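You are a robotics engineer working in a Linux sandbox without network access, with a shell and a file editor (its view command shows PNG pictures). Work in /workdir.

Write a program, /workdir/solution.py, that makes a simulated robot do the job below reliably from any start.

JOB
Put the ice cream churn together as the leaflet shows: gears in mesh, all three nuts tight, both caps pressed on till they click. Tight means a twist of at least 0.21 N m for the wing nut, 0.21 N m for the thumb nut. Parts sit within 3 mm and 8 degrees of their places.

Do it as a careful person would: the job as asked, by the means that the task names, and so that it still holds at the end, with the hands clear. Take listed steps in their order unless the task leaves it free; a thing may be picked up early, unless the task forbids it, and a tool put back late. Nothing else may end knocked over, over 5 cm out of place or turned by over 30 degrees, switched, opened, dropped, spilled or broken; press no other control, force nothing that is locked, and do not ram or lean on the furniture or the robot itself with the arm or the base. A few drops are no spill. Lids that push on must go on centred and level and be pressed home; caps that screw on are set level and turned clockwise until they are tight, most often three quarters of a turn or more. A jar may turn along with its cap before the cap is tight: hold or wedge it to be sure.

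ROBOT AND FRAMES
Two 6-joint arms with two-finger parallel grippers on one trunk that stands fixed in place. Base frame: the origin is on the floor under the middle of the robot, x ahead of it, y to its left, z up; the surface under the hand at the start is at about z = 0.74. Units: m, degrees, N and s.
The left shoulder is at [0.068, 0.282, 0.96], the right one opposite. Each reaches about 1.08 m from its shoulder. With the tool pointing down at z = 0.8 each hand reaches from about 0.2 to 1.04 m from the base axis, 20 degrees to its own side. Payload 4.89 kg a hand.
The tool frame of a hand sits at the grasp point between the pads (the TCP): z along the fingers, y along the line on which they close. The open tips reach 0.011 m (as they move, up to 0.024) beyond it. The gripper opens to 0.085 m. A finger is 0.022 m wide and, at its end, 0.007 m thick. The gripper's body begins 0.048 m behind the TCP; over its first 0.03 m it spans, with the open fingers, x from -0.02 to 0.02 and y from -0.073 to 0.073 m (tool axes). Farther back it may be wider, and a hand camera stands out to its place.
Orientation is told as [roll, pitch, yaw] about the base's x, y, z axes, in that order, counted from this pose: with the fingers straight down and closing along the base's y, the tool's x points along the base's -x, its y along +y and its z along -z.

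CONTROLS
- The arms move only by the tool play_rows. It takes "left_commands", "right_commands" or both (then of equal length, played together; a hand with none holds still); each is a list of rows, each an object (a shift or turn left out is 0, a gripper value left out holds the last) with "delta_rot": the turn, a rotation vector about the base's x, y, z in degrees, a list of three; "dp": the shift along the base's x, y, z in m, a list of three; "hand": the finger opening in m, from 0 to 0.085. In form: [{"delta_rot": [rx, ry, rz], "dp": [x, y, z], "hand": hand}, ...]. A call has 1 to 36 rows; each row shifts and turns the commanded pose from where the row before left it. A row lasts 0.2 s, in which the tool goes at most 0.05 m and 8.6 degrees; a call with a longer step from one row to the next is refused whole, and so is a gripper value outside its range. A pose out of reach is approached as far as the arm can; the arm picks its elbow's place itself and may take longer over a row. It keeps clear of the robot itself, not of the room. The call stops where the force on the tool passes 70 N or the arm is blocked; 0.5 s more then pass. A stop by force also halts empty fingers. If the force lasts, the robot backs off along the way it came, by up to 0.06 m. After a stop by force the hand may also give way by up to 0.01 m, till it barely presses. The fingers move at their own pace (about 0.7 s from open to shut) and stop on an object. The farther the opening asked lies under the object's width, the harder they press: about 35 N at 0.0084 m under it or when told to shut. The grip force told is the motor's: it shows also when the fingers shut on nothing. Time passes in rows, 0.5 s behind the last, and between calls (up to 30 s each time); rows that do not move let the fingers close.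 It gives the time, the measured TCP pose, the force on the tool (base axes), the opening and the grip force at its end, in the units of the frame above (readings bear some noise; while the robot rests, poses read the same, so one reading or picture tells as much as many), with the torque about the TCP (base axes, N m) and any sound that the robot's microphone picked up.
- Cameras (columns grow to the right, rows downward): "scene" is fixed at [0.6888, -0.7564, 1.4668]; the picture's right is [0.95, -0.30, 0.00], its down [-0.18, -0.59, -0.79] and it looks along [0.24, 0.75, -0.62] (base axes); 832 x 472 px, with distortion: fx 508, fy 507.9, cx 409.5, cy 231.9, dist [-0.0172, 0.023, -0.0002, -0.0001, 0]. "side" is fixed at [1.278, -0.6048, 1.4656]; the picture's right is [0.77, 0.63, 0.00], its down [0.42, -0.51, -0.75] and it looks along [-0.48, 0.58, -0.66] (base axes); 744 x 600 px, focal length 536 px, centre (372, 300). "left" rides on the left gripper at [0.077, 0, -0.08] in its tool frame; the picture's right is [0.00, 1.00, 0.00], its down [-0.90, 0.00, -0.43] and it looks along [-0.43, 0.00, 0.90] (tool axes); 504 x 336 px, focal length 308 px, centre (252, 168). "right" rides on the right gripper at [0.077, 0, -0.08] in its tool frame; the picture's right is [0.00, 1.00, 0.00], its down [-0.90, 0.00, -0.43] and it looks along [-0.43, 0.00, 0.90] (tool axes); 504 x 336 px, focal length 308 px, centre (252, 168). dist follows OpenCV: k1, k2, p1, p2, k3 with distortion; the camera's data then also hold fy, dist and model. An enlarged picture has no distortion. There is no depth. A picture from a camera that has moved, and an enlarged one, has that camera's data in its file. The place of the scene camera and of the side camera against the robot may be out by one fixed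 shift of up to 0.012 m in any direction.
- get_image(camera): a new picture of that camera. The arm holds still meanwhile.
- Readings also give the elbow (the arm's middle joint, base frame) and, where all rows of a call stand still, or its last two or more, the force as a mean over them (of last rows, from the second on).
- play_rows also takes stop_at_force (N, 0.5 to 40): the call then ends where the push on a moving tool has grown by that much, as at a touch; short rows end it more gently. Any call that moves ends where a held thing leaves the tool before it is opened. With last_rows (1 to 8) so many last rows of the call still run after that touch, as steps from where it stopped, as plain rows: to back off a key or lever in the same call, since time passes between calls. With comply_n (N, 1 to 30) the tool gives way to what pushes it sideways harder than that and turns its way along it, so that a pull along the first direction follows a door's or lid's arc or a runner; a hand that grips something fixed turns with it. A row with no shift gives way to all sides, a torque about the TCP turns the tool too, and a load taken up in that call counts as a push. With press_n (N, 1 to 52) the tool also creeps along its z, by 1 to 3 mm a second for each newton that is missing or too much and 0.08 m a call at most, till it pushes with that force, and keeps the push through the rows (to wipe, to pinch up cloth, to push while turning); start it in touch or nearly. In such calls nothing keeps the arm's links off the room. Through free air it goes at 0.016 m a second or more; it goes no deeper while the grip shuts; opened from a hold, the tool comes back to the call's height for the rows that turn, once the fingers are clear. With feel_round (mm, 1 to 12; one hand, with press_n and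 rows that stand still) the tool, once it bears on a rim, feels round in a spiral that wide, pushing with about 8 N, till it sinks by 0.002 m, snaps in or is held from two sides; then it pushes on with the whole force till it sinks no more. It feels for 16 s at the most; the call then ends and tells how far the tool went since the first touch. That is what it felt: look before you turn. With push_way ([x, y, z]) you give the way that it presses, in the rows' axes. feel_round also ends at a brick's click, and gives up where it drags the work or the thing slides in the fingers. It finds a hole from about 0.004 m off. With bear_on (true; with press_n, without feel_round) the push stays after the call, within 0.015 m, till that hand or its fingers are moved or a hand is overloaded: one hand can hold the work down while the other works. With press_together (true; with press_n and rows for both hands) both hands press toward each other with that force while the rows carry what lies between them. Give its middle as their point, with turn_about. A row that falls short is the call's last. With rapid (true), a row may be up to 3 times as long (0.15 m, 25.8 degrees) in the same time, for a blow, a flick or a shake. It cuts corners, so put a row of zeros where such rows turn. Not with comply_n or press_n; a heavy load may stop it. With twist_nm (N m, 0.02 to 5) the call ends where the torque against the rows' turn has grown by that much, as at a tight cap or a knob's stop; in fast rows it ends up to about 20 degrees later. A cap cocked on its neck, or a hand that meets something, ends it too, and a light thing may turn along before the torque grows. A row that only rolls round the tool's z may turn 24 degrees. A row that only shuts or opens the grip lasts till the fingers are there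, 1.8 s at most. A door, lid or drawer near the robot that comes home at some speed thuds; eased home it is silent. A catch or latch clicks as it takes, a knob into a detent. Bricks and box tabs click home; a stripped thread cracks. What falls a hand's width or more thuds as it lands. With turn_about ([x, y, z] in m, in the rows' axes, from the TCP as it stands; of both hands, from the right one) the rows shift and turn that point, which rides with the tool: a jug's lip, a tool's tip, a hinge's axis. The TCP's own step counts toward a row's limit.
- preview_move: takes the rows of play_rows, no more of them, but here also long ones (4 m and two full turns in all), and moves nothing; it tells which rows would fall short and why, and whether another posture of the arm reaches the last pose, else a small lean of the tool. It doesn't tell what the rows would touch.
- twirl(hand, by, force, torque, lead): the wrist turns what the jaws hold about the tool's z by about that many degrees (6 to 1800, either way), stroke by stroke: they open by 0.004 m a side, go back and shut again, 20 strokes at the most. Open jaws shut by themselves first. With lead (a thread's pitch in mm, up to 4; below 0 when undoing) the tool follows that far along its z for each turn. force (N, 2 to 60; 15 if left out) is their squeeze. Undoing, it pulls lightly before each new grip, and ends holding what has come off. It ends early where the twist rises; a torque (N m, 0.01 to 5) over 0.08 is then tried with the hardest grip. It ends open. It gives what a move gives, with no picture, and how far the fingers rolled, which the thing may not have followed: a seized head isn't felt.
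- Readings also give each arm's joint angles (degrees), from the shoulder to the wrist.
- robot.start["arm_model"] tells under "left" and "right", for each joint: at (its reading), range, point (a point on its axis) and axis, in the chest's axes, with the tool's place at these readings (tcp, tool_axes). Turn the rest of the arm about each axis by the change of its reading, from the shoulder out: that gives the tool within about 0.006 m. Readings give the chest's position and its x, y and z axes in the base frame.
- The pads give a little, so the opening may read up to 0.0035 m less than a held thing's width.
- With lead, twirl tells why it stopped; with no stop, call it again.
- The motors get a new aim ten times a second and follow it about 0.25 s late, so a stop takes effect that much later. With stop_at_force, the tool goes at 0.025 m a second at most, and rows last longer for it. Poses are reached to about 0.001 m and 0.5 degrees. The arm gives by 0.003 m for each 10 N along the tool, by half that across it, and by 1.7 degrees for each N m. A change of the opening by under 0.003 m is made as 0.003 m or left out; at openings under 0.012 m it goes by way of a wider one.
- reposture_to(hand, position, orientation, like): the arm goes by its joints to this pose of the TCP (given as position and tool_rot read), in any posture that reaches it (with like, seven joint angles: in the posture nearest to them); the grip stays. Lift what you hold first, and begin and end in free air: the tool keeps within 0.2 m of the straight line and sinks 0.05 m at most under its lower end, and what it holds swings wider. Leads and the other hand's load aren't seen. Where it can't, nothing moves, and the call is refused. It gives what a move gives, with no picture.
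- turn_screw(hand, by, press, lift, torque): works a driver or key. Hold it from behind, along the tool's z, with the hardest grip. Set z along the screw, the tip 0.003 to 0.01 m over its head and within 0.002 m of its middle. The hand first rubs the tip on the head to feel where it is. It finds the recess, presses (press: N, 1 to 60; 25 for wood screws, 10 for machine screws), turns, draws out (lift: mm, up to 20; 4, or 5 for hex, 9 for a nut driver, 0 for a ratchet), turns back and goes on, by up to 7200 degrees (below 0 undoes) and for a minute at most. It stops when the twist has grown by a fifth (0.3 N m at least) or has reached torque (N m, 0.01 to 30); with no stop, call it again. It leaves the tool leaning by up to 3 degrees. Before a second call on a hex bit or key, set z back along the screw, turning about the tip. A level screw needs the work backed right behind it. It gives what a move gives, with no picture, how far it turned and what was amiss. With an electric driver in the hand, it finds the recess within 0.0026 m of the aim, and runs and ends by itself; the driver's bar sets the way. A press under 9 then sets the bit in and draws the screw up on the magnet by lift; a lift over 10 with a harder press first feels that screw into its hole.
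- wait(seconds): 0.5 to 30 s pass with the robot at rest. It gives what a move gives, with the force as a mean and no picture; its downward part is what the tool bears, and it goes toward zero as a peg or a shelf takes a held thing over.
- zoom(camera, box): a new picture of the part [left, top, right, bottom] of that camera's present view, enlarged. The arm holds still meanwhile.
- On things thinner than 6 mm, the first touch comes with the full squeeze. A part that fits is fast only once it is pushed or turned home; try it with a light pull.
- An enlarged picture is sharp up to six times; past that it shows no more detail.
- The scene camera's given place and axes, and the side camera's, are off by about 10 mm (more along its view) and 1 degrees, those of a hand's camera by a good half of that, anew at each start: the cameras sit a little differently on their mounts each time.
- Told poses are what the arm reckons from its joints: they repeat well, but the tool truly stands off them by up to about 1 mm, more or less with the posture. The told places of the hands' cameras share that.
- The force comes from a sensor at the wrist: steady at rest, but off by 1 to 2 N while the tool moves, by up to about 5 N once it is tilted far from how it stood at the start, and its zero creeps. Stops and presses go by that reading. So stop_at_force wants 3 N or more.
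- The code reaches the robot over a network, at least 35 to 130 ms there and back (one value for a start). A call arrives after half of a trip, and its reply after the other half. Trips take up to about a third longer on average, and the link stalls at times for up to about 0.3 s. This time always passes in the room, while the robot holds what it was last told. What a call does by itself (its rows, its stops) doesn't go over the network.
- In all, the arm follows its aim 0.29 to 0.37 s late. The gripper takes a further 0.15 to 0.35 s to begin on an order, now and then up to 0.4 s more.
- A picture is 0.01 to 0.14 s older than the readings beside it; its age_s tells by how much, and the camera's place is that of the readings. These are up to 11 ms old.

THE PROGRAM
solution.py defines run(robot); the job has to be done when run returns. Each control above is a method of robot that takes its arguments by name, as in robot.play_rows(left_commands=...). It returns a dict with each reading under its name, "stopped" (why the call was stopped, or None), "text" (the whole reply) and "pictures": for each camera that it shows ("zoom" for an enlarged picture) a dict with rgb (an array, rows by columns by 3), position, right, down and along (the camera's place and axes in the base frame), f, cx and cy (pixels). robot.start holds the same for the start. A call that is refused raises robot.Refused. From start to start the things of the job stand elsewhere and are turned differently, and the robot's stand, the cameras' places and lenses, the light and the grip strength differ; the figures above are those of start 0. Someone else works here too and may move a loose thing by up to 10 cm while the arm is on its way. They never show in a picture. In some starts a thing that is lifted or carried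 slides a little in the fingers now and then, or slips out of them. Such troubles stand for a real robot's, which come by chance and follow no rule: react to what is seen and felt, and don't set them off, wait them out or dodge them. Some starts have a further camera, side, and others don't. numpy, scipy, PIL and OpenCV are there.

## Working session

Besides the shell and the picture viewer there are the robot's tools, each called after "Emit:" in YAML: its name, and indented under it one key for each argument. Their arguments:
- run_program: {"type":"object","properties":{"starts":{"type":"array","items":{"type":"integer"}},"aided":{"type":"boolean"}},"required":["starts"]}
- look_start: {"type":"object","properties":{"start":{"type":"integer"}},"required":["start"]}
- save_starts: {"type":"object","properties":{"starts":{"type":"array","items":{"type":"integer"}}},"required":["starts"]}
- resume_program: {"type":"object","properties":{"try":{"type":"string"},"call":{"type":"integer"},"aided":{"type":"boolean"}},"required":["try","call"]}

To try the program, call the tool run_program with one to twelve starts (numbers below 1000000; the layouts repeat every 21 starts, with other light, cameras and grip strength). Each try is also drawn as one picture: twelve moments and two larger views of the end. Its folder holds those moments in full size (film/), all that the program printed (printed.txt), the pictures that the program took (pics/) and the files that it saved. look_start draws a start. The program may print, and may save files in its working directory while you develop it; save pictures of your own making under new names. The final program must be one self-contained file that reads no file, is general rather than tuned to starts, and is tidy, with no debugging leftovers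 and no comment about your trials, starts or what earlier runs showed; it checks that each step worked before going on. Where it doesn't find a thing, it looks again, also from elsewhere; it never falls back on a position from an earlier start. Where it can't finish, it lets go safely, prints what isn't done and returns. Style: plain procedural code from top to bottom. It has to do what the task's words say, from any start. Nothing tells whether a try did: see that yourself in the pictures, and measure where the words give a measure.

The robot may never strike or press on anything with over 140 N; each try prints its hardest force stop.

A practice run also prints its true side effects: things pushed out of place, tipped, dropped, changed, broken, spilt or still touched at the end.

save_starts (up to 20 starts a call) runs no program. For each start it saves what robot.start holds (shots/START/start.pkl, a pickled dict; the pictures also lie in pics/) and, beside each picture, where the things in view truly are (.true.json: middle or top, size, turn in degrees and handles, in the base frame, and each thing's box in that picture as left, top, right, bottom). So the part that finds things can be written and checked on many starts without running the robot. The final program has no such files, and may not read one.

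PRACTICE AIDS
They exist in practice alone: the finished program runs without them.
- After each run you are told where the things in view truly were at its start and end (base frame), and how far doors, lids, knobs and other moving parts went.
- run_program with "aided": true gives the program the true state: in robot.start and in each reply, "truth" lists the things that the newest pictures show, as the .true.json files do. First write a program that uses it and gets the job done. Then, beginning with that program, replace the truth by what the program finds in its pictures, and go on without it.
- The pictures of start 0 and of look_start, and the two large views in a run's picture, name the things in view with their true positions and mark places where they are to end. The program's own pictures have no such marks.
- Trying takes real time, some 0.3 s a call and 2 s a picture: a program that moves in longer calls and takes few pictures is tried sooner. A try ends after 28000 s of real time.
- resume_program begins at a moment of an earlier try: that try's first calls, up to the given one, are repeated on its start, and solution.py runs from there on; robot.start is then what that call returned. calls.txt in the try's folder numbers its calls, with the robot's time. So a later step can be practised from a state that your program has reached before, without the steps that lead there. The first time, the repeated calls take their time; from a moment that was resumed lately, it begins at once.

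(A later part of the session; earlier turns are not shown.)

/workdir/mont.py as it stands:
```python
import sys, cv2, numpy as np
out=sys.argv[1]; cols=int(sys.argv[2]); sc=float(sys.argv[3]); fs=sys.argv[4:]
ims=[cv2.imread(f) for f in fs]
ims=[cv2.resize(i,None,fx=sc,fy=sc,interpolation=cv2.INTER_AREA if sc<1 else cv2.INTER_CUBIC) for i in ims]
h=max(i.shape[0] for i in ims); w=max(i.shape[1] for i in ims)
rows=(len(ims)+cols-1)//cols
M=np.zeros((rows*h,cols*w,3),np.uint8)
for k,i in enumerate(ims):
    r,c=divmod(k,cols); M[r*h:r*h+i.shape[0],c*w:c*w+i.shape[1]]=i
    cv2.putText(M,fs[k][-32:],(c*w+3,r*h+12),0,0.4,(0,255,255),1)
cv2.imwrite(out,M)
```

Emit:
run_program:
  starts: [0]
  aided: true

```text
start 0: the program ran to its end; ended at 3 s after 3 calls; force stops 0; side effects: none; picture: runs/002_start0/film.png
truly, at the start (base frame, m): churn tub middle [0.899, 0.031, 0.826], turned -92.0 degrees; cream can middle [0.916, 0.267, 0.799], turned -94.0 degrees; dasher middle [0.944, 0.412, 0.84], turned -102.0 degrees; scraper slat middle [0.891, 0.449, 0.793], turned -102.0 degrees; scraper slat middle [0.881, 0.4, 0.793], turned -102.0 degrees; can lid middle [0.751, 0.243, 0.752], turned -78.0 degrees; gear frame middle [0.72, 0.021, 0.761], turned -92.0 degrees; large gear middle [0.938, -0.15, 0.749], turned -91.0 degrees; small gear middle [0.973, -0.256, 0.768], turned -89.0 degrees; crank arm middle [0.857, -0.249, 0.768], turned -84.0 degrees; crank grip middle [0.92, -0.323, 0.758], turned -104.0 degrees; wing nut middle [0.781, 0.344, 0.75], turned -104.0 degrees; wing nut middle [0.791, 0.452, 0.75], turned -74.0 degrees; shaft cap middle [0.909, -0.272, 0.747], turned -94.0 degrees; thumb nut middle [0.726, -0.157, 0.748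], turned -100.0 degrees; grip cap middle [0.799, -0.312, 0.747], turned -125.0 degrees
truly, at the end (base frame, m): churn tub middle [0.899, 0.031, 0.826], turned -92.0 degrees; cream can middle [0.916, 0.267, 0.799], turned -94.0 degrees; dasher middle [0.944, 0.412, 0.84], turned -102.0 degrees; scraper slat middle [0.891, 0.449, 0.793], turned -102.0 degrees; scraper slat middle [0.881, 0.4, 0.793], turned -102.0 degrees; can lid middle [0.751, 0.243, 0.752], turned -78.0 degrees; gear frame middle [0.72, 0.021, 0.761], turned -92.0 degrees; large gear middle [0.938, -0.15, 0.749], turned -91.0 degrees; small gear middle [0.973, -0.256, 0.768], turned -89.0 degrees; crank arm middle [0.857, -0.249, 0.768], turned -84.0 degrees; crank grip middle [0.92, -0.323, 0.758], turned -104.0 degrees; wing nut middle [0.781, 0.344, 0.75], turned -104.0 degrees; wing nut middle [0.791, 0.452, 0.75], turned -74.0 degrees; shaft cap middle [0.909, -0.272, 0.747], turned -94.0 degrees; thumb nut middle [0.726, -0.157, 0.748], turned -100.0 degrees; grip cap middle [0.799, -0.312, 0.747], turned -125.0 degrees
arm', 'centre': [0.857, -0.249, 0.768], 'size': [0.091, 0.03, 0.056], 'yaw': -84.0, 'tilt': 0, 'foot_top_z': [0.74, 0.796]}, {'name': 'crank grip', 'centre': [0.92, -0.323, 0.758], 'size': [0.024, 0.024, 0.036], 'yaw': -104.0, 'tilt': 0, 'foot_top_z': [0.74, 0.776]}, {'name': 'wing nut', 'centre': [0.781, 0.344, 0.75], 'size': [0.032, 0.016, 0.019], 'yaw': -104.0, 'tilt': 0, 'foot_top_z': [0.74, 0.759]}, {'name': 'wing nut', 'centre': [0.791, 0.452, 0.75], 'size': [0.032, 0.016, 0.019], 'yaw': -74.0, 'tilt': 0, 'foot_top_z': [0.74, 0.759]}, {'name': 'shaft cap', 'centre': [0.909, -0.272, 0.747], 'size': [0.018, 0.018, 0.014], 'yaw': -94.0, 'tilt': 0, 'foot_top_z': [0.74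, 0.754]}, {'name': 'thumb nut', 'centre': [0.726, -0.157, 0.748], 'size': [0.029, 0.029, 0.015], 'yaw': -100.0, 'tilt': 0, 'foot_top_z': [0.74, 0.755]}, {'name': 'grip cap', 'centre': [0.799, -0.312, 0.747], 'size': [0.018, 0.018, 0.014], 'yaw': -125.0, 'tilt': 0, 'foot_top_z': [0.74, 0.754]}]
1.52 times; it has an f, cx and cy of its own
{'position': array([ 0.6888, -0.7564,  1.4668]), 'right': array([ 0.9543, -0.2988,  0.    ]), 'down': array([-0.1841, -0.5879, -0.7877]), 'along': array([ 0.2353,  0.7517, -0.6161]), 'f': 773.4, 'cx': 184.9, 'cy': 124.9, 'age_s': 0.096, 'rgb': (474, 832, 3)}
t: 2.8
left_position: [0.5467, 0.3152, 1.1109]
left_tool_rot: [0.0, 0.0, 0.2]
left_contact_force: [-0.4, 0.0, -0.2]
left_ft_torque: [0.0, -0.06, 0.0]
left_opening: 0.0853
left_gripper_force: 0.1
left_joint angles: [-3.4, -1.5, 0.0, 96.2, 94.7, 90.0, -3.3]
left_elbow: [0.0489, 0.4119, 1.3851]
right_position: [0.8148, -0.2811, 1.1194]
right_tool_rot: [0.0, -30.1, 0.0]
right_contact_force: [-0.7, -1.6, -0.6]
right_ft_torque: [0.26, -0.22, 0.08]
right_opening: 0.0853
right_gripper_force: 0.0
right_joint angles: [0.4, 22.5, 0.0, 78.3, 130.9, 90.2, 0.3]
right_elbow: [0.223, -0.412, 1.3531]
right joints allow a turn about the tool's z of: [170.0, -170.0]
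chest position: [0.0001, -0.0, 0.9601]
chest axes: [[1.0, 0.0, -0.0001], [0.0, 1.0, -0.0001], [0.0001, 0.0001, 1.0]]
dict_keys(['stopped', 'text', 't', 'left_position', 'left_tool_rot', 'left_contact_force', 'left_ft_torque', 'left_opening', 'left_gripper_force', 'left_joint angles', 'left_elbow', 'right_position', 'right_tool_rot', 'right_contact_force', 'right_ft_torque', 'right_opening', 'right_gripper_force', 'right_joint angles', 'right_elbow', "right joints allow a turn about the tool's z of", 'chest position', 'chest axes', 'truth', 'pictures'])
taken
```

```bash
cd /workdir && ls -R runs | head -50; cat runs/002_start0/calls.txt; head -c 1200 runs/002_start0/printed.txt
```

```text
runs:
002_start0

runs/002_start0:
calls.txt
film
film.png
pics
printed.txt
solution.py

runs/002_start0/film:
00_0s.png
01_0s.png
02_0s.png
03_0s.png
04_0s.png
05_0s.png
06_3s.png
07_3s.png
08_3s.png
09_3s.png
10_3s.png
11_3s.png

runs/002_start0/pics:
000_left.json
000_left.png
000_right.json
000_right.png
000_scene.json
000_scene.png
000_side.json
000_side.png
001_zoom.json
001_zoom.png
003_right.json
003_right.png
1 0.1 s zoom
2 2.8 s play_rows
3 2.9 s get_image
['Refused', 'start']
[{'name': 'churn tub', 'centre': [0.899, 0.031, 0.826], 'size': [0.248, 0.19, 0.172], 'yaw': -92.0, 'tilt': 0, 'foot_top_z': [0.74, 0.912]}, {'name': 'cream can', 'centre': [0.916, 0.267, 0.799], 'size': [0.096, 0.096, 0.118], 'yaw': -94.0, 'tilt': 0, 'foot_top_z': [0.74, 0.858]}, {'name': 'dasher', 'centre': [0.944, 0.412, 0.84], 'size': [0.084, 0.016, 0.171], 'yaw': -102.0, 'tilt': 0, 'foot_top_z': [0.755, 0.926]}, {'name': 'scraper slat', 'centre': [0.891, 0.449, 0.793], 'size': [0.014, 0.006, 0.09], 'yaw': -102.0, 'tilt': 0, 'foot_top_z': [0.748, 0.838]}, {'name': 'scraper slat', 'centre': [0.881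, 0.4, 0.793], 'size': [0.014, 0.006, 0.09], 'yaw': -102.0, 'tilt': 0, 'foot_top_z': [0.748, 0.838]}, {'name': 'can lid', 'centre': [0.751, 0.243, 0.752], 'size': [0.102, 0.102, 0.024], 'yaw': -78.0, 'tilt': 0, 'foot_top_z': [0.74, 0.764]}, {'name': 'gear frame', 'centre': [0.72, 0.021, 0.761], 'size': [0.252, 0.04, 0.042], 'yaw': -92.0, 'tilt': 0, 'foot_top_z': [0.74, 0.782]}, {'name': 'large gear', 'centre': [0.938, -0.15, 0.749], 'size': [0.065, 0.065, 0.018], 'yaw': -91.0, 'tilt': 0, 'foot_top_z': [0.74, 0.758]}, {'name': 'small gear', 'centre': [0.973, -0.256, 
```

View /workdir/runs/002_start0/film.png

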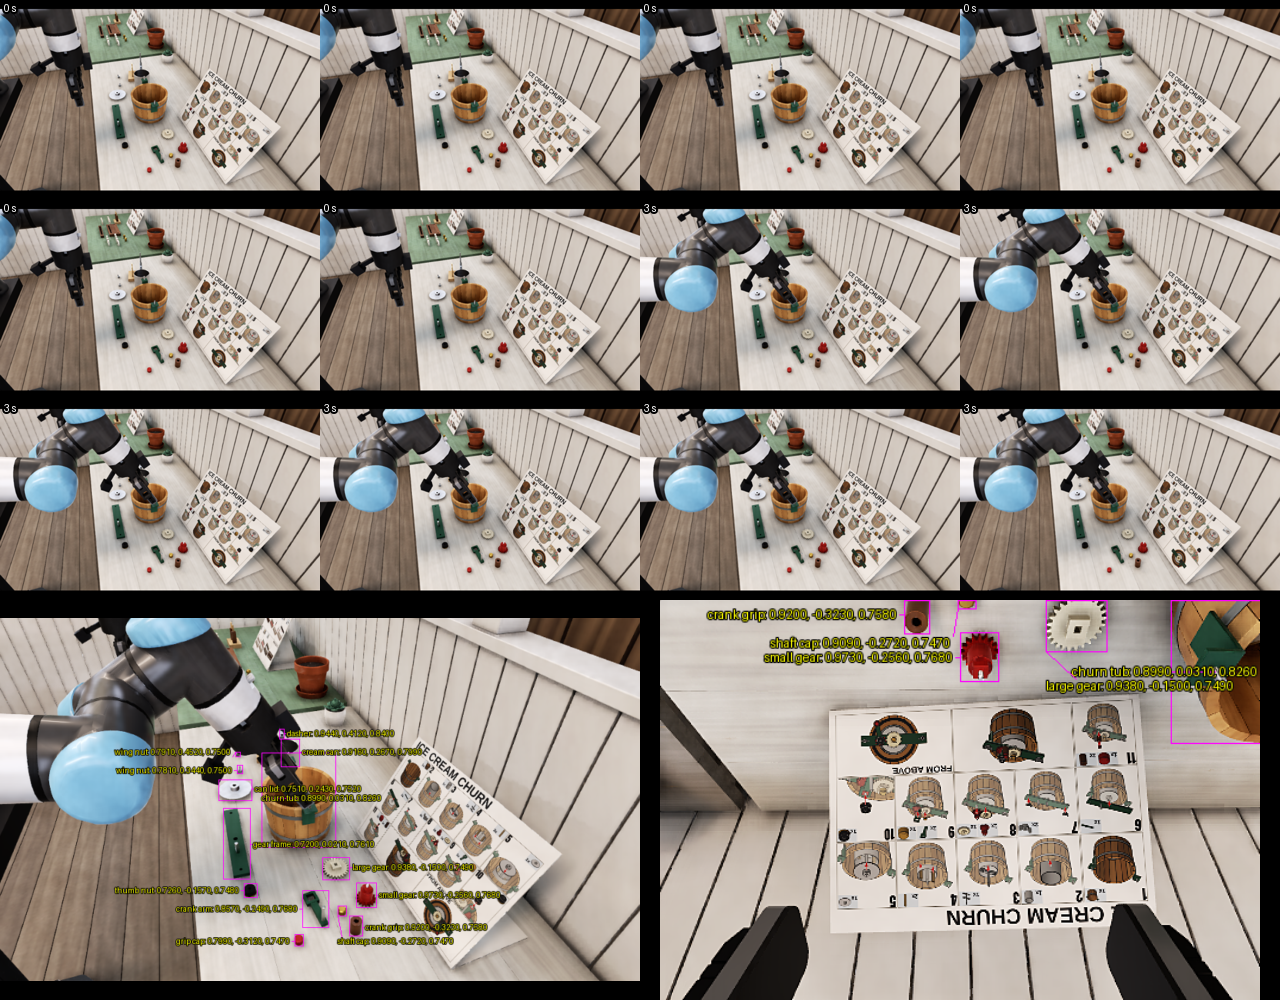

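```bash
cd /workdir && cat > solution.py <<'E'
import numpy as np, cv2
def save(n,p): cv2.imwrite(n+'.png',p['rgb'][::-1,::-1,::-1])
def run(robot):
    rows=[{'dp':[0.02,-0.005,0.0],'delta_rot':[0,-3,0]} for i in range(10)]
    r=robot.play_rows(right_commands=rows)
    k=0
    for y in (198,145,82):
        for x in (325,265,205,140):
            r=robot.zoom(camera='right',box=[x,y,x+96,y+64]); save('leaf%02d'%k,r['pictures']['zoom']); k+=1
    print(r['text'], r['pictures']['zoom']['rgb'].shape)
E
```

```text
(no output)
```

Emit:
run_program:
  starts: [0]

```text
start 0: the program ran to its end; ended at 4 s after 13 calls; force stops 0; side effects: none; picture: runs/003_start0/film.png
truly, at the start (base frame, m): churn tub middle [0.899, 0.031, 0.826], turned -92.0 degrees; cream can middle [0.916, 0.267, 0.799], turned -94.0 degrees; dasher middle [0.944, 0.412, 0.84], turned -102.0 degrees; scraper slat middle [0.891, 0.449, 0.793], turned -102.0 degrees; scraper slat middle [0.881, 0.4, 0.793], turned -102.0 degrees; can lid middle [0.751, 0.243, 0.752], turned -78.0 degrees; gear frame middle [0.72, 0.021, 0.761], turned -92.0 degrees; large gear middle [0.938, -0.15, 0.749], turned -91.0 degrees; small gear middle [0.973, -0.256, 0.768], turned -89.0 degrees; crank arm middle [0.857, -0.249, 0.768], turned -84.0 degrees; crank grip middle [0.92, -0.323, 0.758], turned -104.0 degrees; wing nut middle [0.781, 0.344, 0.75], turned -104.0 degrees; wing nut middle [0.791, 0.452, 0.75], turned -74.0 degrees; shaft cap middle [0.909, -0.272, 0.747], turned -94.0 degrees; thumb nut middle [0.726, -0.157, 0.748], turned -100.0 degrees; grip cap middle [0.799, -0.312, 0.747], turned -125.0 degrees
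truly, at the end (base frame, m): churn tub middle [0.899, 0.031, 0.826], turned -92.0 degrees; cream can middle [0.916, 0.267, 0.799], turned -94.0 degrees; dasher middle [0.944, 0.412, 0.84], turned -102.0 degrees; scraper slat middle [0.891, 0.449, 0.793], turned -102.0 degrees; scraper slat middle [0.881, 0.4, 0.793], turned -102.0 degrees; can lid middle [0.751, 0.243, 0.752], turned -78.0 degrees; gear frame middle [0.72, 0.021, 0.761], turned -92.0 degrees; large gear middle [0.938, -0.15, 0.749], turned -91.0 degrees; small gear middle [0.973, -0.256, 0.768], turned -89.0 degrees; crank arm middle [0.857, -0.249, 0.768], turned -84.0 degrees; crank grip middle [0.92, -0.323, 0.758], turned -104.0 degrees; wing nut middle [0.781, 0.344, 0.75], turned -104.0 degrees; wing nut middle [0.791, 0.452, 0.75], turned -74.0 degrees; shaft cap middle [0.909, -0.272, 0.747], turned -94.0 degrees; thumb nut middle [0.726, -0.157, 0.748], turned -100.0 degrees; grip cap middle [0.799, -0.312, 0.747], turned -125.0 degrees
5.25 times; it has an f, cx and cy of its own (336, 504, 3)
```

```bash
cd /workdir && ls runs/003_start0; python3 - <<'E'
import cv2,numpy as np,glob
fs=sorted(glob.glob('runs/003_start0/**/leaf*.png',recursive=True))
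I=[cv2.imread(f) for f in fs]
cv2.imwrite('v/a.png',np.vstack([np.hstack(I[i*4:i*4+4]) for i in range(3)]))
E
```

```text
calls.txt
film
film.png
leaf00.png
leaf01.png
leaf02.png
leaf03.png
leaf04.png
leaf05.png
leaf06.png
leaf07.png
leaf08.png
leaf09.png
leaf10.png
leaf11.png
pics
printed.txt
solution.py
```

View /workdir/v/a.png

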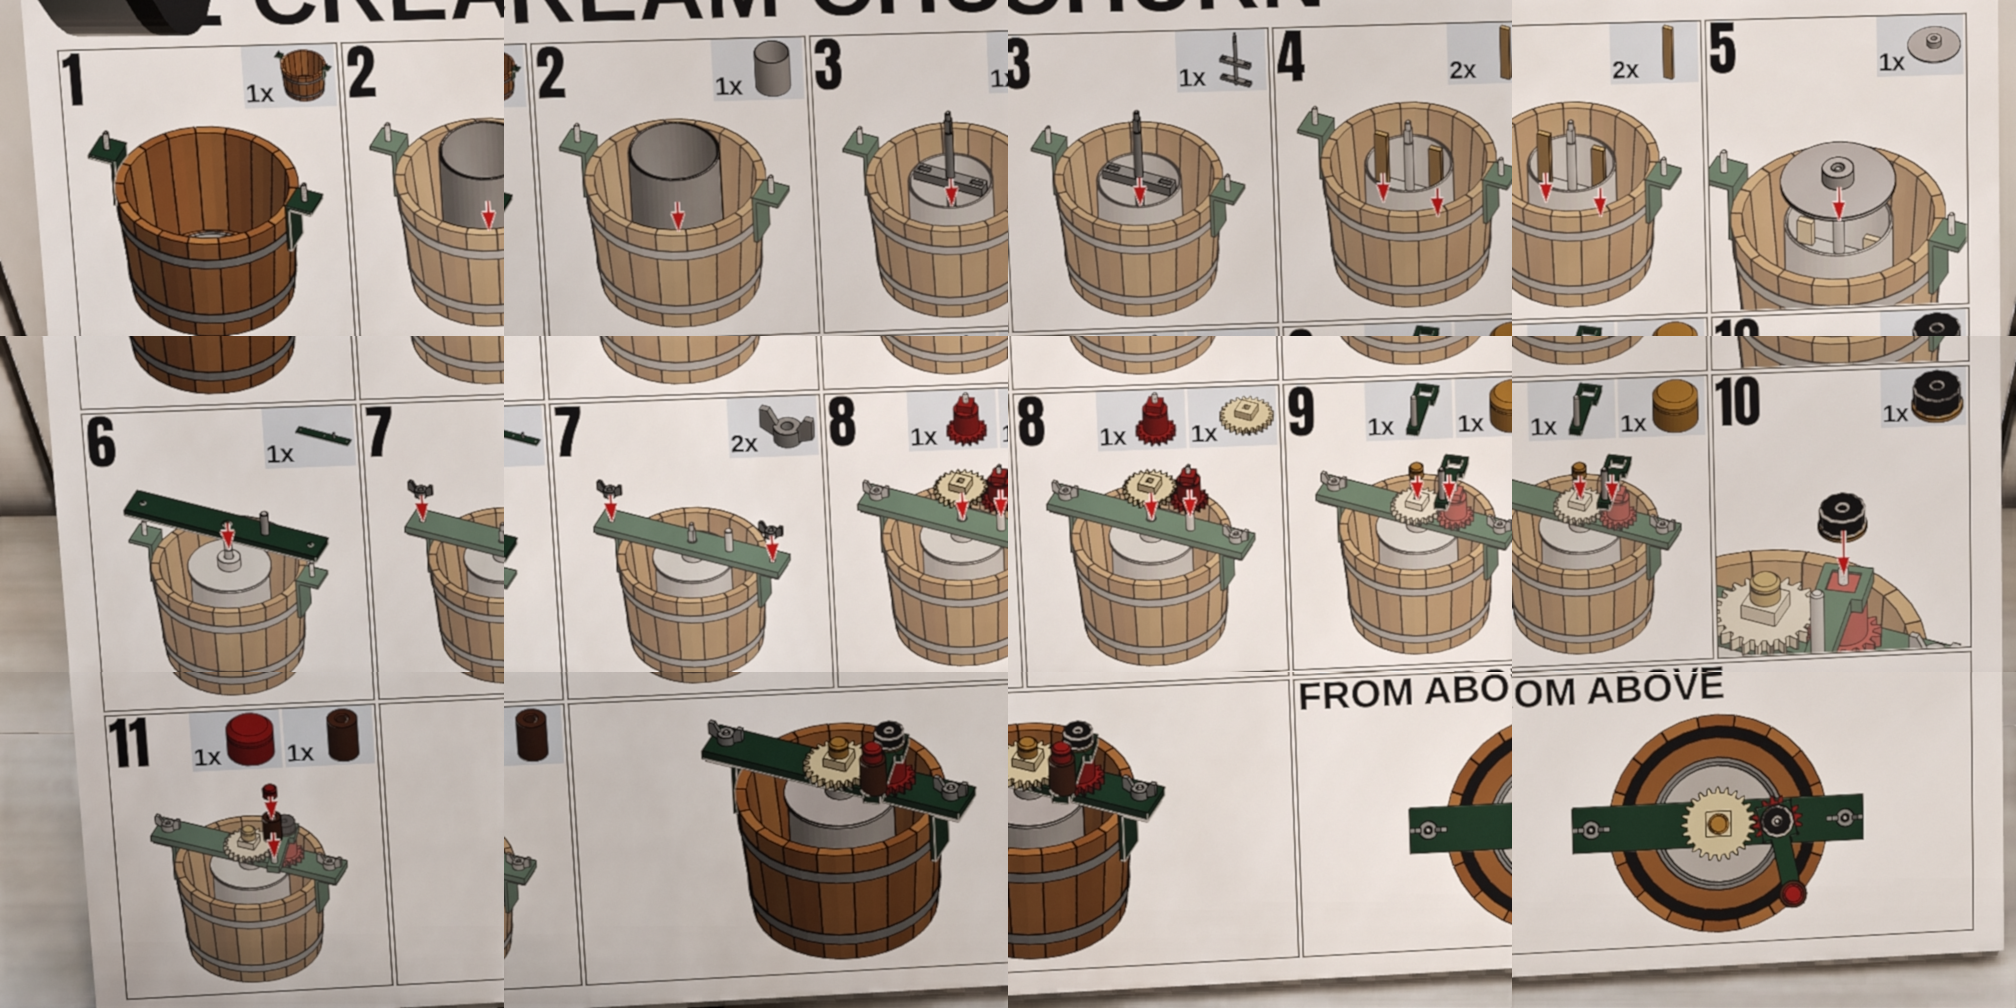

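```bash
cd /workdir
cat > xlib.py <<'E'
import numpy as np, cv2, json, pickle
from scipy.spatial.transform import Rotation as Rot
R0=np.diag([-1.,1,-1])
S={}
def rpy(r,p,y): return Rot.from_euler('xyz',[r,p,y],degrees=True).as_matrix()@R0
def note(r):
    if 'left_position' in r: S['last']=r
    return r
def pose(h):
    r=S['last']; return np.array(r[h+'_position']), rpy(*r[h+'_tool_rot'])
def rows_to(h,p,R,step=0.04,ang=8,hand=None):
    p0,Rc=pose(h)
    d=np.array(p)-p0; w=Rot.from_matrix(R@Rc.T).as_rotvec(degrees=True)
    n=int(max(1,np.ceil(np.linalg.norm(d)/step),np.ceil(np.linalg.norm(w)/ang)))
    rows=[{'dp':(d/n).tolist(),'delta_rot':(w/n).tolist()} for i in range(n)]
    if hand is not None: rows[0]['hand']=hand
    return rows
def move(h,p,R=None,hand=None,step=0.04,ang=8,**k):
    if R is None: R=pose(h)[1]
    rows=rows_to(h,p,R,step,ang,hand)
    while rows:
        r=note(S['robot'].play_rows(**{h+'_commands':rows[:36]},**k)); rows=rows[36:]
        if r['stopped']: print('STOP',r['stopped']); break
    return r
def brief(h,tag=''):
    r=S['last']; print(tag,h,r[h+'_position'],r[h+'_tool_rot'],'F',r[h+'_contact_force'],'T',r[h+'_ft_torque'],'op',r[h+'_opening'],r[h+'_gripper_force'],r['stopped'],extra(r))
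def extra(r):
    return [l for l in r['text'].split('\n') if not l.startswith(('t:','left_','right_','chest','left joints','right joints'))]
def proj(c,P):
    d=np.array(P)-c['position']; z=d@c['along']
    return np.array([c['cx']+c['f']*(d@c['right'])/z, c['cy']+c['f']*(d@c['down'])/z])
def save(n,p):
    cv2.imwrite(n+'.png',p['rgb'][:,:,::-1])
    json.dump({k:(np.array(v).tolist()) for k,v in p.items() if k!='rgb'},open(n+'.json','w'))
def campos(h):
    p,R=pose(h)
    return dict(position=p+R@[0.077,0,-0.08],right=R@[0,1,0],down=R@[-0.9034,0,-0.4289],along=R@[-0.4289,0,0.9034],f=308.5,cx=252,cy=168)
def zoom_at(h,P,size,name=None):
    c=campos(h); u=proj(c,P); z=(np.array(P)-c['position'])@c['along']
    hh=min(168,max(28,c['f']*size/2/z)); ww=hh*1.5
    x=np.clip(u[0],ww,504-ww); y=np.clip(u[1],hh,336-hh)
    r=S['robot'].zoom(camera=h,box=[int(x-ww),int(y-hh),int(x+ww),int(y+hh)])
    p=r['pictures']['zoom']
    if name: save(name,p)
    return p
def look(h,P,dist,pitch=0,yaw=0,off=0):
    """put the camera so that P lies off degrees above its axis"""
    R=rpy(0,pitch,yaw); a=np.radians(25.4-off)
    d=R@[-np.sin(a),0,np.cos(a)]
    p=np.array(P)-dist*d-R@[0.077,0,-0.08]
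    r=move(h,p,R)
    e=np.linalg.norm(pose(h)[0]-p)
    if e>0.003: print('short',e,extra(r))
def truth(r=None):
    T={}
    for t in (r or S['robot'].start)['truth']:
        n=t['name']
        while n in T: n+='2'
        T[n]=t
    return T
def init(robot):
    S['robot']=robot; S['last']=robot.start
E
cat > exp.py <<'E'
def run(robot):
    init(robot); T=truth()
    C={k:np.array(v['centre']) for k,v in T.items()}
    for h in ('left','right'):
        for z in (0.85,0.95,1.05):
            rows=rows_to(h,[0.899,0.031,z],R0)
            print(h,z,robot.preview_move(**{h+'_commands':rows})['text'][:600])
    h='right'
    for n,sz in (('thumb nut',.05),('grip cap',.04),('crank arm',.09),('shaft cap',.04),('crank grip',.06),('small gear',.08),('large gear',.08)):
        look(h,C[n],0.24,pitch=0,off=12); zoom_at(h,C[n],sz,'a_'+n.replace(' ','_'))
        look(h,C[n],0.28,pitch=-35,off=12); zoom_at(h,C[n],sz,'b_'+n.replace(' ','_'))
    move(h,[0.6,-0.3,1.1],R0)
    h='left'
    for n,sz in (('gear frame',.18),('can lid',.12),('wing nut',.04),('scraper slat',.16),('dasher',.2),('cream can',.16),('churn tub',.24)):
        look(h,C[n],0.36,pitch=0,off=12); zoom_at(h,C[n],sz,'a_'+n.replace(' ','_'))
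        look(h,C[n],0.40,pitch=-35,off=12); zoom_at(h,C[n],sz,'b_'+n.replace(' ','_'))
E
cat xlib.py exp.py > solution.py
```

```text
(no output)
```

Emit:
run_program:
  starts: [0]
  aided: true

```text
start 0: the program ran to its end; ended at 65 s after 63 calls; force stops 0; side effects: none; picture: runs/004_start0/film.png
truly, at the start (base frame, m): churn tub middle [0.899, 0.031, 0.826], turned -92.0 degrees; cream can middle [0.916, 0.267, 0.799], turned -94.0 degrees; dasher middle [0.944, 0.412, 0.84], turned -102.0 degrees; scraper slat middle [0.891, 0.449, 0.793], turned -102.0 degrees; scraper slat middle [0.881, 0.4, 0.793], turned -102.0 degrees; can lid middle [0.751, 0.243, 0.752], turned -78.0 degrees; gear frame middle [0.72, 0.021, 0.761], turned -92.0 degrees; large gear middle [0.938, -0.15, 0.749], turned -91.0 degrees; small gear middle [0.973, -0.256, 0.768], turned -89.0 degrees; crank arm middle [0.857, -0.249, 0.768], turned -84.0 degrees; crank grip middle [0.92, -0.323, 0.758], turned -104.0 degrees; wing nut middle [0.781, 0.344, 0.75], turned -104.0 degrees; wing nut middle [0.791, 0.452, 0.75], turned -74.0 degrees; shaft cap middle [0.909, -0.272, 0.747], turned -94.0 degrees; thumb nut middle [0.726, -0.157, 0.748], turned -100.0 degrees; grip cap middle [0.799, -0.312, 0.747], turned -125.0 degrees
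truly, at the end (base frame, m): churn tub middle [0.899, 0.031, 0.826], turned -92.0 degrees; cream can middle [0.916, 0.267, 0.799], turned -94.0 degrees; dasher middle [0.944, 0.412, 0.84], turned -102.0 degrees; scraper slat middle [0.891, 0.449, 0.793], turned -102.0 degrees; scraper slat middle [0.881, 0.4, 0.793], turned -102.0 degrees; can lid middle [0.751, 0.243, 0.752], turned -78.0 degrees; gear frame middle [0.72, 0.021, 0.761], turned -92.0 degrees; large gear middle [0.938, -0.15, 0.749], turned -91.0 degrees; small gear middle [0.973, -0.256, 0.768], turned -89.0 degrees; crank arm middle [0.857, -0.249, 0.768], turned -84.0 degrees; crank grip middle [0.92, -0.323, 0.758], turned -104.0 degrees; wing nut middle [0.781, 0.344, 0.75], turned -104.0 degrees; wing nut middle [0.791, 0.452, 0.75], turned -74.0 degrees; shaft cap middle [0.909, -0.272, 0.747], turned -94.0 degrees; thumb nut middle [0.726, -0.157, 0.748], turned -100.0 degrees; grip cap middle [0.799, -0.312, 0.747], turned -125.0 degrees
left 0.85 left hand would fall short: row 14 (row 14: joint 3 at its end (1 is at the shoulder); short by 0.01 m and 0.0 degrees; no clear posture reaches the last pose from here; it does with the tool turned by [0.0, -30.0, 0.0] degrees about the base axes)
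left 0.95 left hand would fall short: row 13 (row 13: joint 3 at its end (1 is at the shoulder); short by 0.037 m and 0.0 degrees; no clear posture reaches the last pose from here; it does with the tool turned by [0.0, -30.0, 0.0] degrees about the base axes)
left 1.05 left hand would fall short: row 11, 12 (row 11: joint 3 at its end (1 is at the shoulder); short by 0.036 m and 0.0 degrees; no clear posture reaches the last pose from here; it does with the tool turned by [0.0, -30.0, 0.0] degrees about the base axes)
right 0.85 right hand would fall short: row 11, 12 (row 11: joint 3 at its end (1 is at the shoulder); short by 0.011 m and 0.0 degrees; no clear posture reaches the last pose from here; it does with the tool turned by [21.0, -21.0, 0.0] degrees about the base axes)
right 0.95 right hand would fall short: row 10, 11 (row 10: joint 3 at its end (1 is at the shoulder); short by 0.038 m and 0.0 degrees; no clear posture reaches the last pose from here; it does with the tool turned by [21.0, -21.0, 0.0] degrees about the base axes)
right 1.05 right hand would fall short: row 8, 9, 10 (row 8: joint 3 at its end (1 is at the shoulder); short by 0.029 m and 0.0 degrees; no clear posture reaches the last pose from here)
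short 0.02623652293765271 ['right hand out of reach, approached as far as the arm can: row 5 (row 5: joint 3 at its end (1 is at the shoulder); short by 0.027 m and 5.0 degrees)']
short 0.017454054323873838 ['right hand out of reach, approached as far as the arm can: row 5 (row 5: joint 3 at its end (1 is at the shoulder); short by 0.018 m and 4.0 degrees)']
short 0.02988670535038694 ['left hand out of reach, approached as far as the arm can: row 7 (row 7: the arm is stretched; short by 0.03 m and 4.0 degrees)']
short 0.009017166944825945 ['left hand out of reach, approached as far as the arm can: row 6 (row 6: joint 3 at its end (1 is at the shoulder); short by 0.01 m and 2.0 degrees)']
short 0.056183340222333795 ['left hand out of reach, approached as far as the arm can: row 7 (row 7: joint 3 at its end (1 is at the shoulder); short by 0.019 m and 2.0 degrees)']
```

```bash
cd /workdir; d=$(ls -d runs/* | tail -1); cat $d/printed.txt; cd $d; python3 ../../mont.py ../../v/a.png 4 1 a_thumb*.png b_thumb*.png a_grip*png b_grip*png a_crank_arm.png b_crank_arm.png ?_shaft*png ?_crank_grip.png ?_small*png ?_large*png;  python3 ../../mont.py ../../v/b.png 4 1 ?_gear_f*png ?_can*png ?_wing*png ?_scr*png ?_dash*png ?_cream*png ?_churn*png
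```

```text
left 0.85 left hand would fall short: row 14 (row 14: joint 3 at its end (1 is at the shoulder); short by 0.01 m and 0.0 degrees; no clear posture reaches the last pose from here; it does with the tool turned by [0.0, -30.0, 0.0] degrees about the base axes)
left 0.95 left hand would fall short: row 13 (row 13: joint 3 at its end (1 is at the shoulder); short by 0.037 m and 0.0 degrees; no clear posture reaches the last pose from here; it does with the tool turned by [0.0, -30.0, 0.0] degrees about the base axes)
left 1.05 left hand would fall short: row 11, 12 (row 11: joint 3 at its end (1 is at the shoulder); short by 0.036 m and 0.0 degrees; no clear posture reaches the last pose from here; it does with the tool turned by [0.0, -30.0, 0.0] degrees about the base axes)
right 0.85 right hand would fall short: row 11, 12 (row 11: joint 3 at its end (1 is at the shoulder); short by 0.011 m and 0.0 degrees; no clear posture reaches the last pose from here; it does with the tool turned by [21.0, -21.0, 0.0] degrees about the base axes)
right 0.95 right hand would fall short: row 10, 11 (row 10: joint 3 at its end (1 is at the shoulder); short by 0.038 m and 0.0 degrees; no clear posture reaches the last pose from here; it does with the tool turned by [21.0, -21.0, 0.0] degrees about the base axes)
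right 1.05 right hand would fall short: row 8, 9, 10 (row 8: joint 3 at its end (1 is at the shoulder); short by 0.029 m and 0.0 degrees; no clear posture reaches the last pose from here)
short 0.02623652293765271 ['right hand out of reach, approached as far as the arm can: row 5 (row 5: joint 3 at its end (1 is at the shoulder); short by 0.027 m and 5.0 degrees)']
short 0.017454054323873838 ['right hand out of reach, approached as far as the arm can: row 5 (row 5: joint 3 at its end (1 is at the shoulder); short by 0.018 m and 4.0 degrees)']
short 0.02988670535038694 ['left hand out of reach, approached as far as the arm can: row 7 (row 7: the arm is stretched; short by 0.03 m and 4.0 degrees)']
short 0.009017166944825945 ['left hand out of reach, approached as far as the arm can: row 6 (row 6: joint 3 at its end (1 is at the shoulder); short by 0.01 m and 2.0 degrees)']
short 0.056183340222333795 ['left hand out of reach, approached as far as the arm can: row 7 (row 7: joint 3 at its end (1 is at the shoulder); short by 0.019 m and 2.0 degrees)']
```

View /workdir/v/a.png

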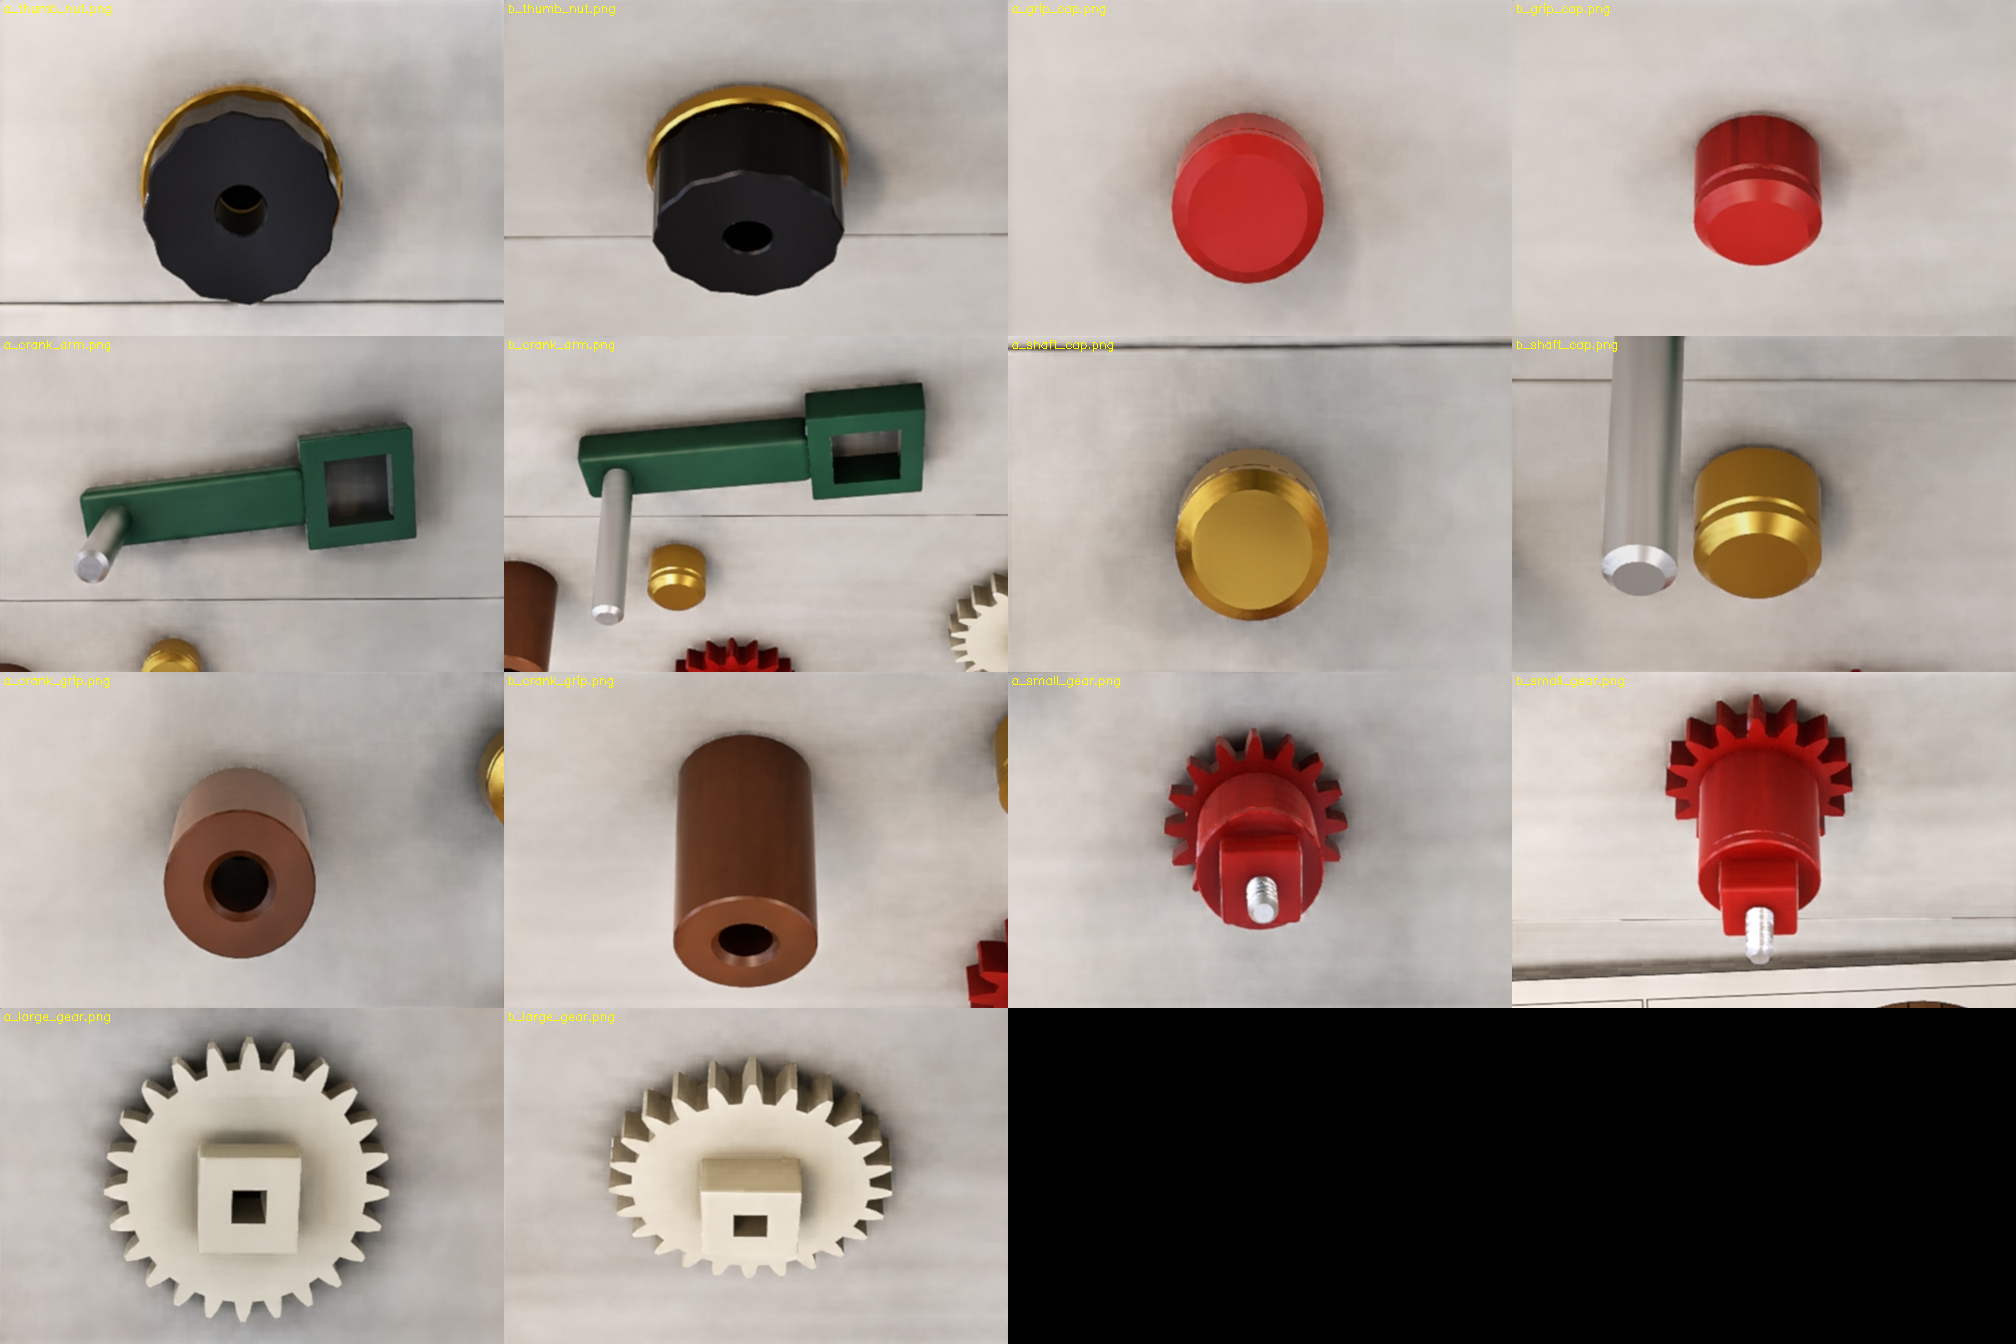

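View /workdir/v/b.png

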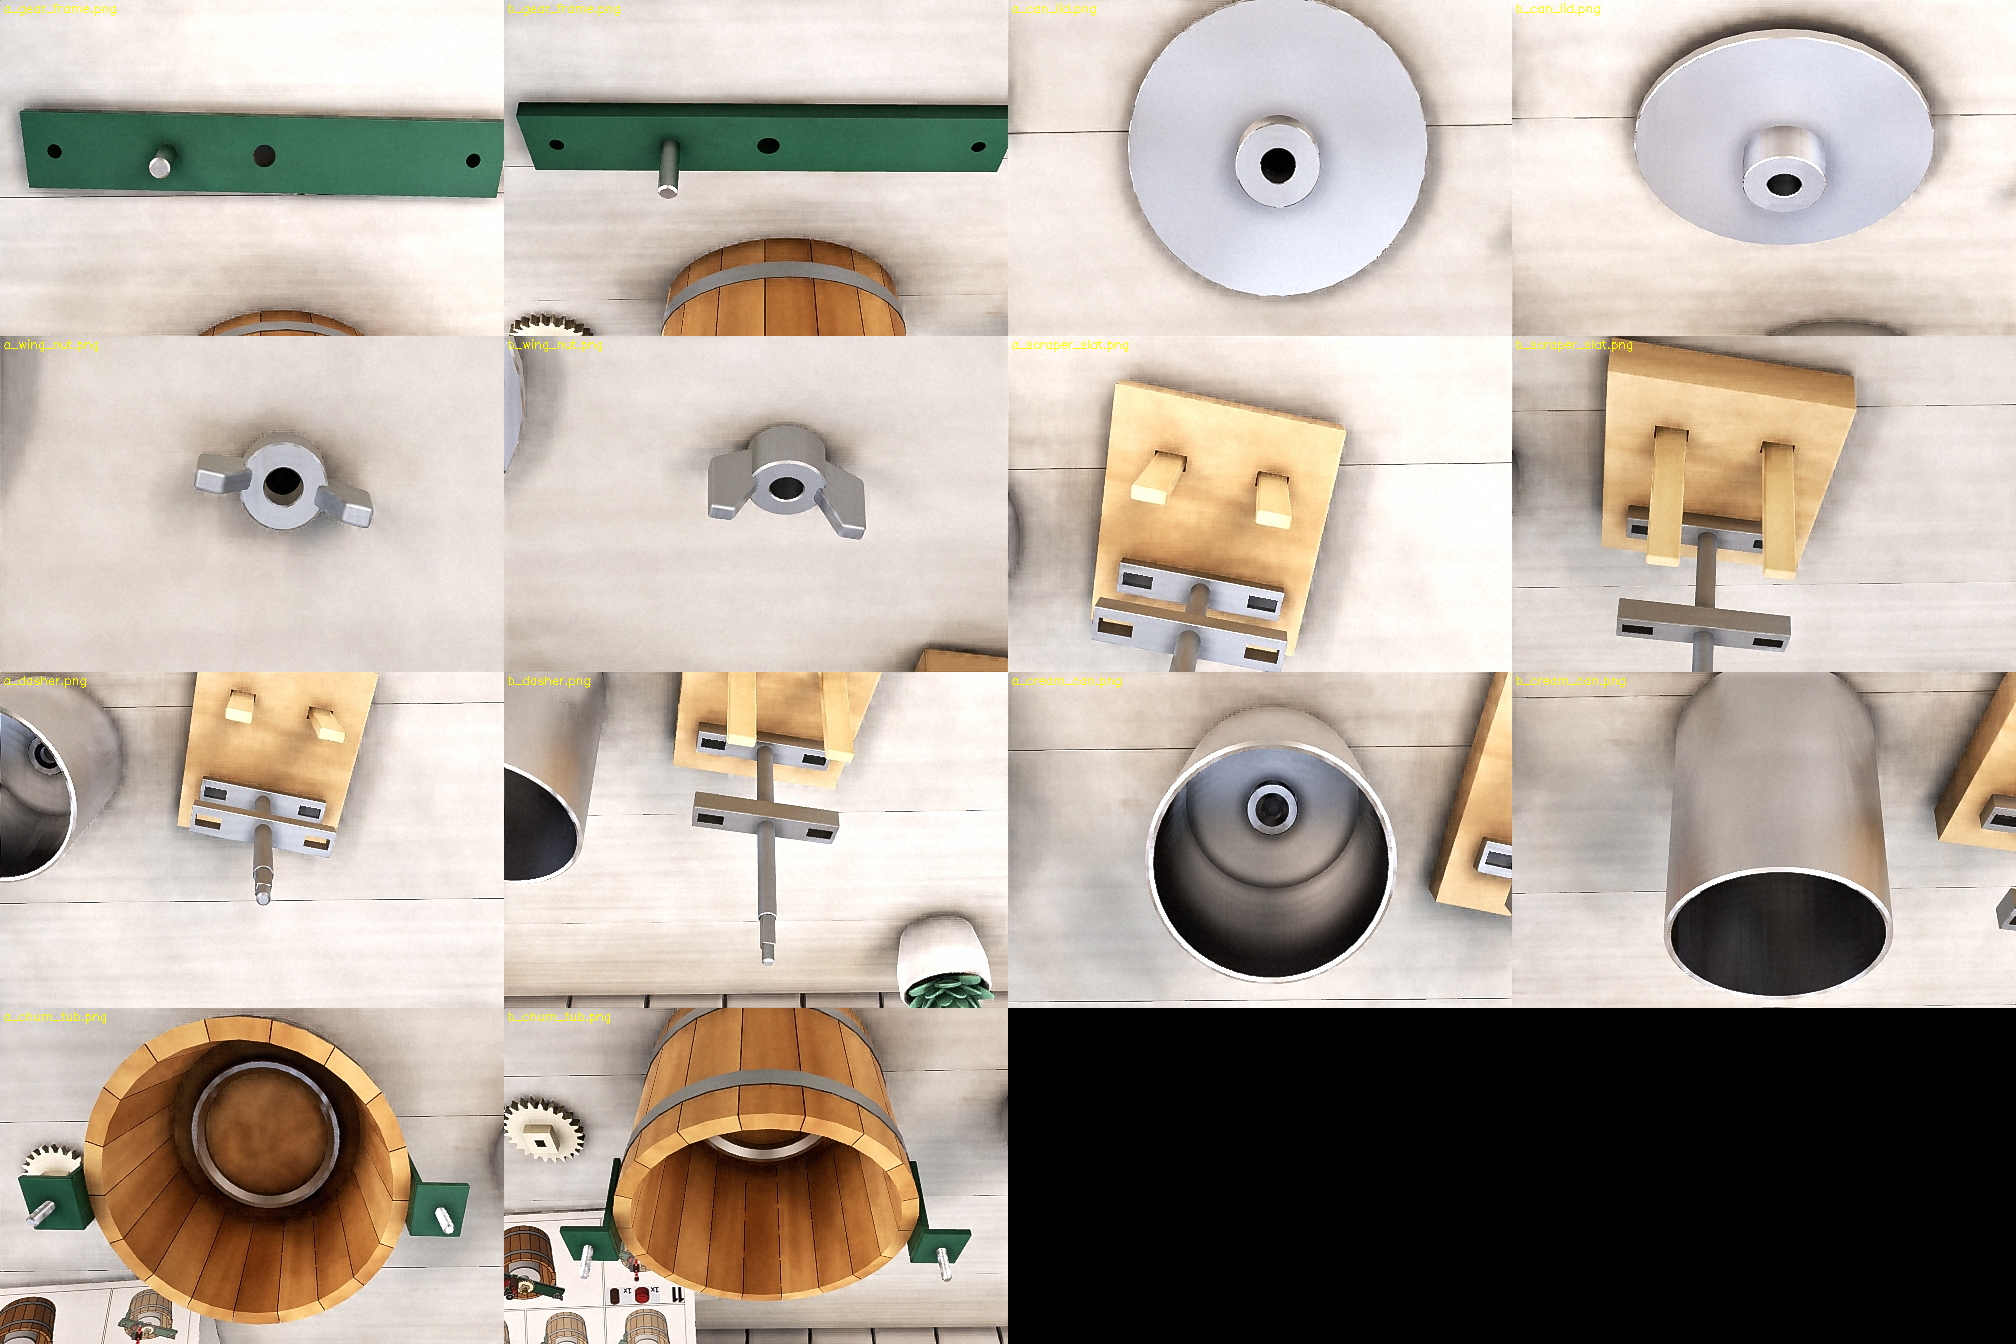

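```bash
cd /workdir && cat >> xlib.py <<'E'
def grip(h,w,n=1):
    return note(S['robot'].play_rows(**{h+'_commands':[{'hand':w}]*n}))
def wait(t=0.5): return note(S['robot'].wait(seconds=t))
E
cat > exp.py <<'E'
def run(robot):
    init(robot); T=truth()
    C={k:np.array(v['centre']) for k,v in T.items()}
    h='left'; c=C['churn tub']
    R=rpy(0,0,-90)
    p=np.array([c[0]-0.089,c[1],0.865])
    move(h,p+[0,0,0.1],R,hand=0.04); brief(h)
    zoom_at(h,p,0.2,'g0')
    move(h,p,R,stop_at_force=10); brief(h)
    grip(h,0); wait(); brief(h,'grip')
    zoom_at(h,p,0.2,'g1')
    move(h,p+[0,0,0.004],R,step=0.002); wait(); brief(h,'lift')
    move(h,p+[0,0,0.010],R,step=0.002); wait(); brief(h,'lift')
    robot.zoom(camera='scene',box=[300,150,480,320])
    move(h,p,R,step=0.002); wait(); brief(h,'down')
    move(h,p+[-0.03,0,0],R,step=0.005); brief(h,'drag')
    move(h,p+[-0.065,0,0],R,step=0.005); brief(h,'drag')
    grip(h,0.04)
    move(h,p+[-0.065,0,0.1],R)
E
cat xlib.py exp.py > solution.py
```

```text
(no output)
```

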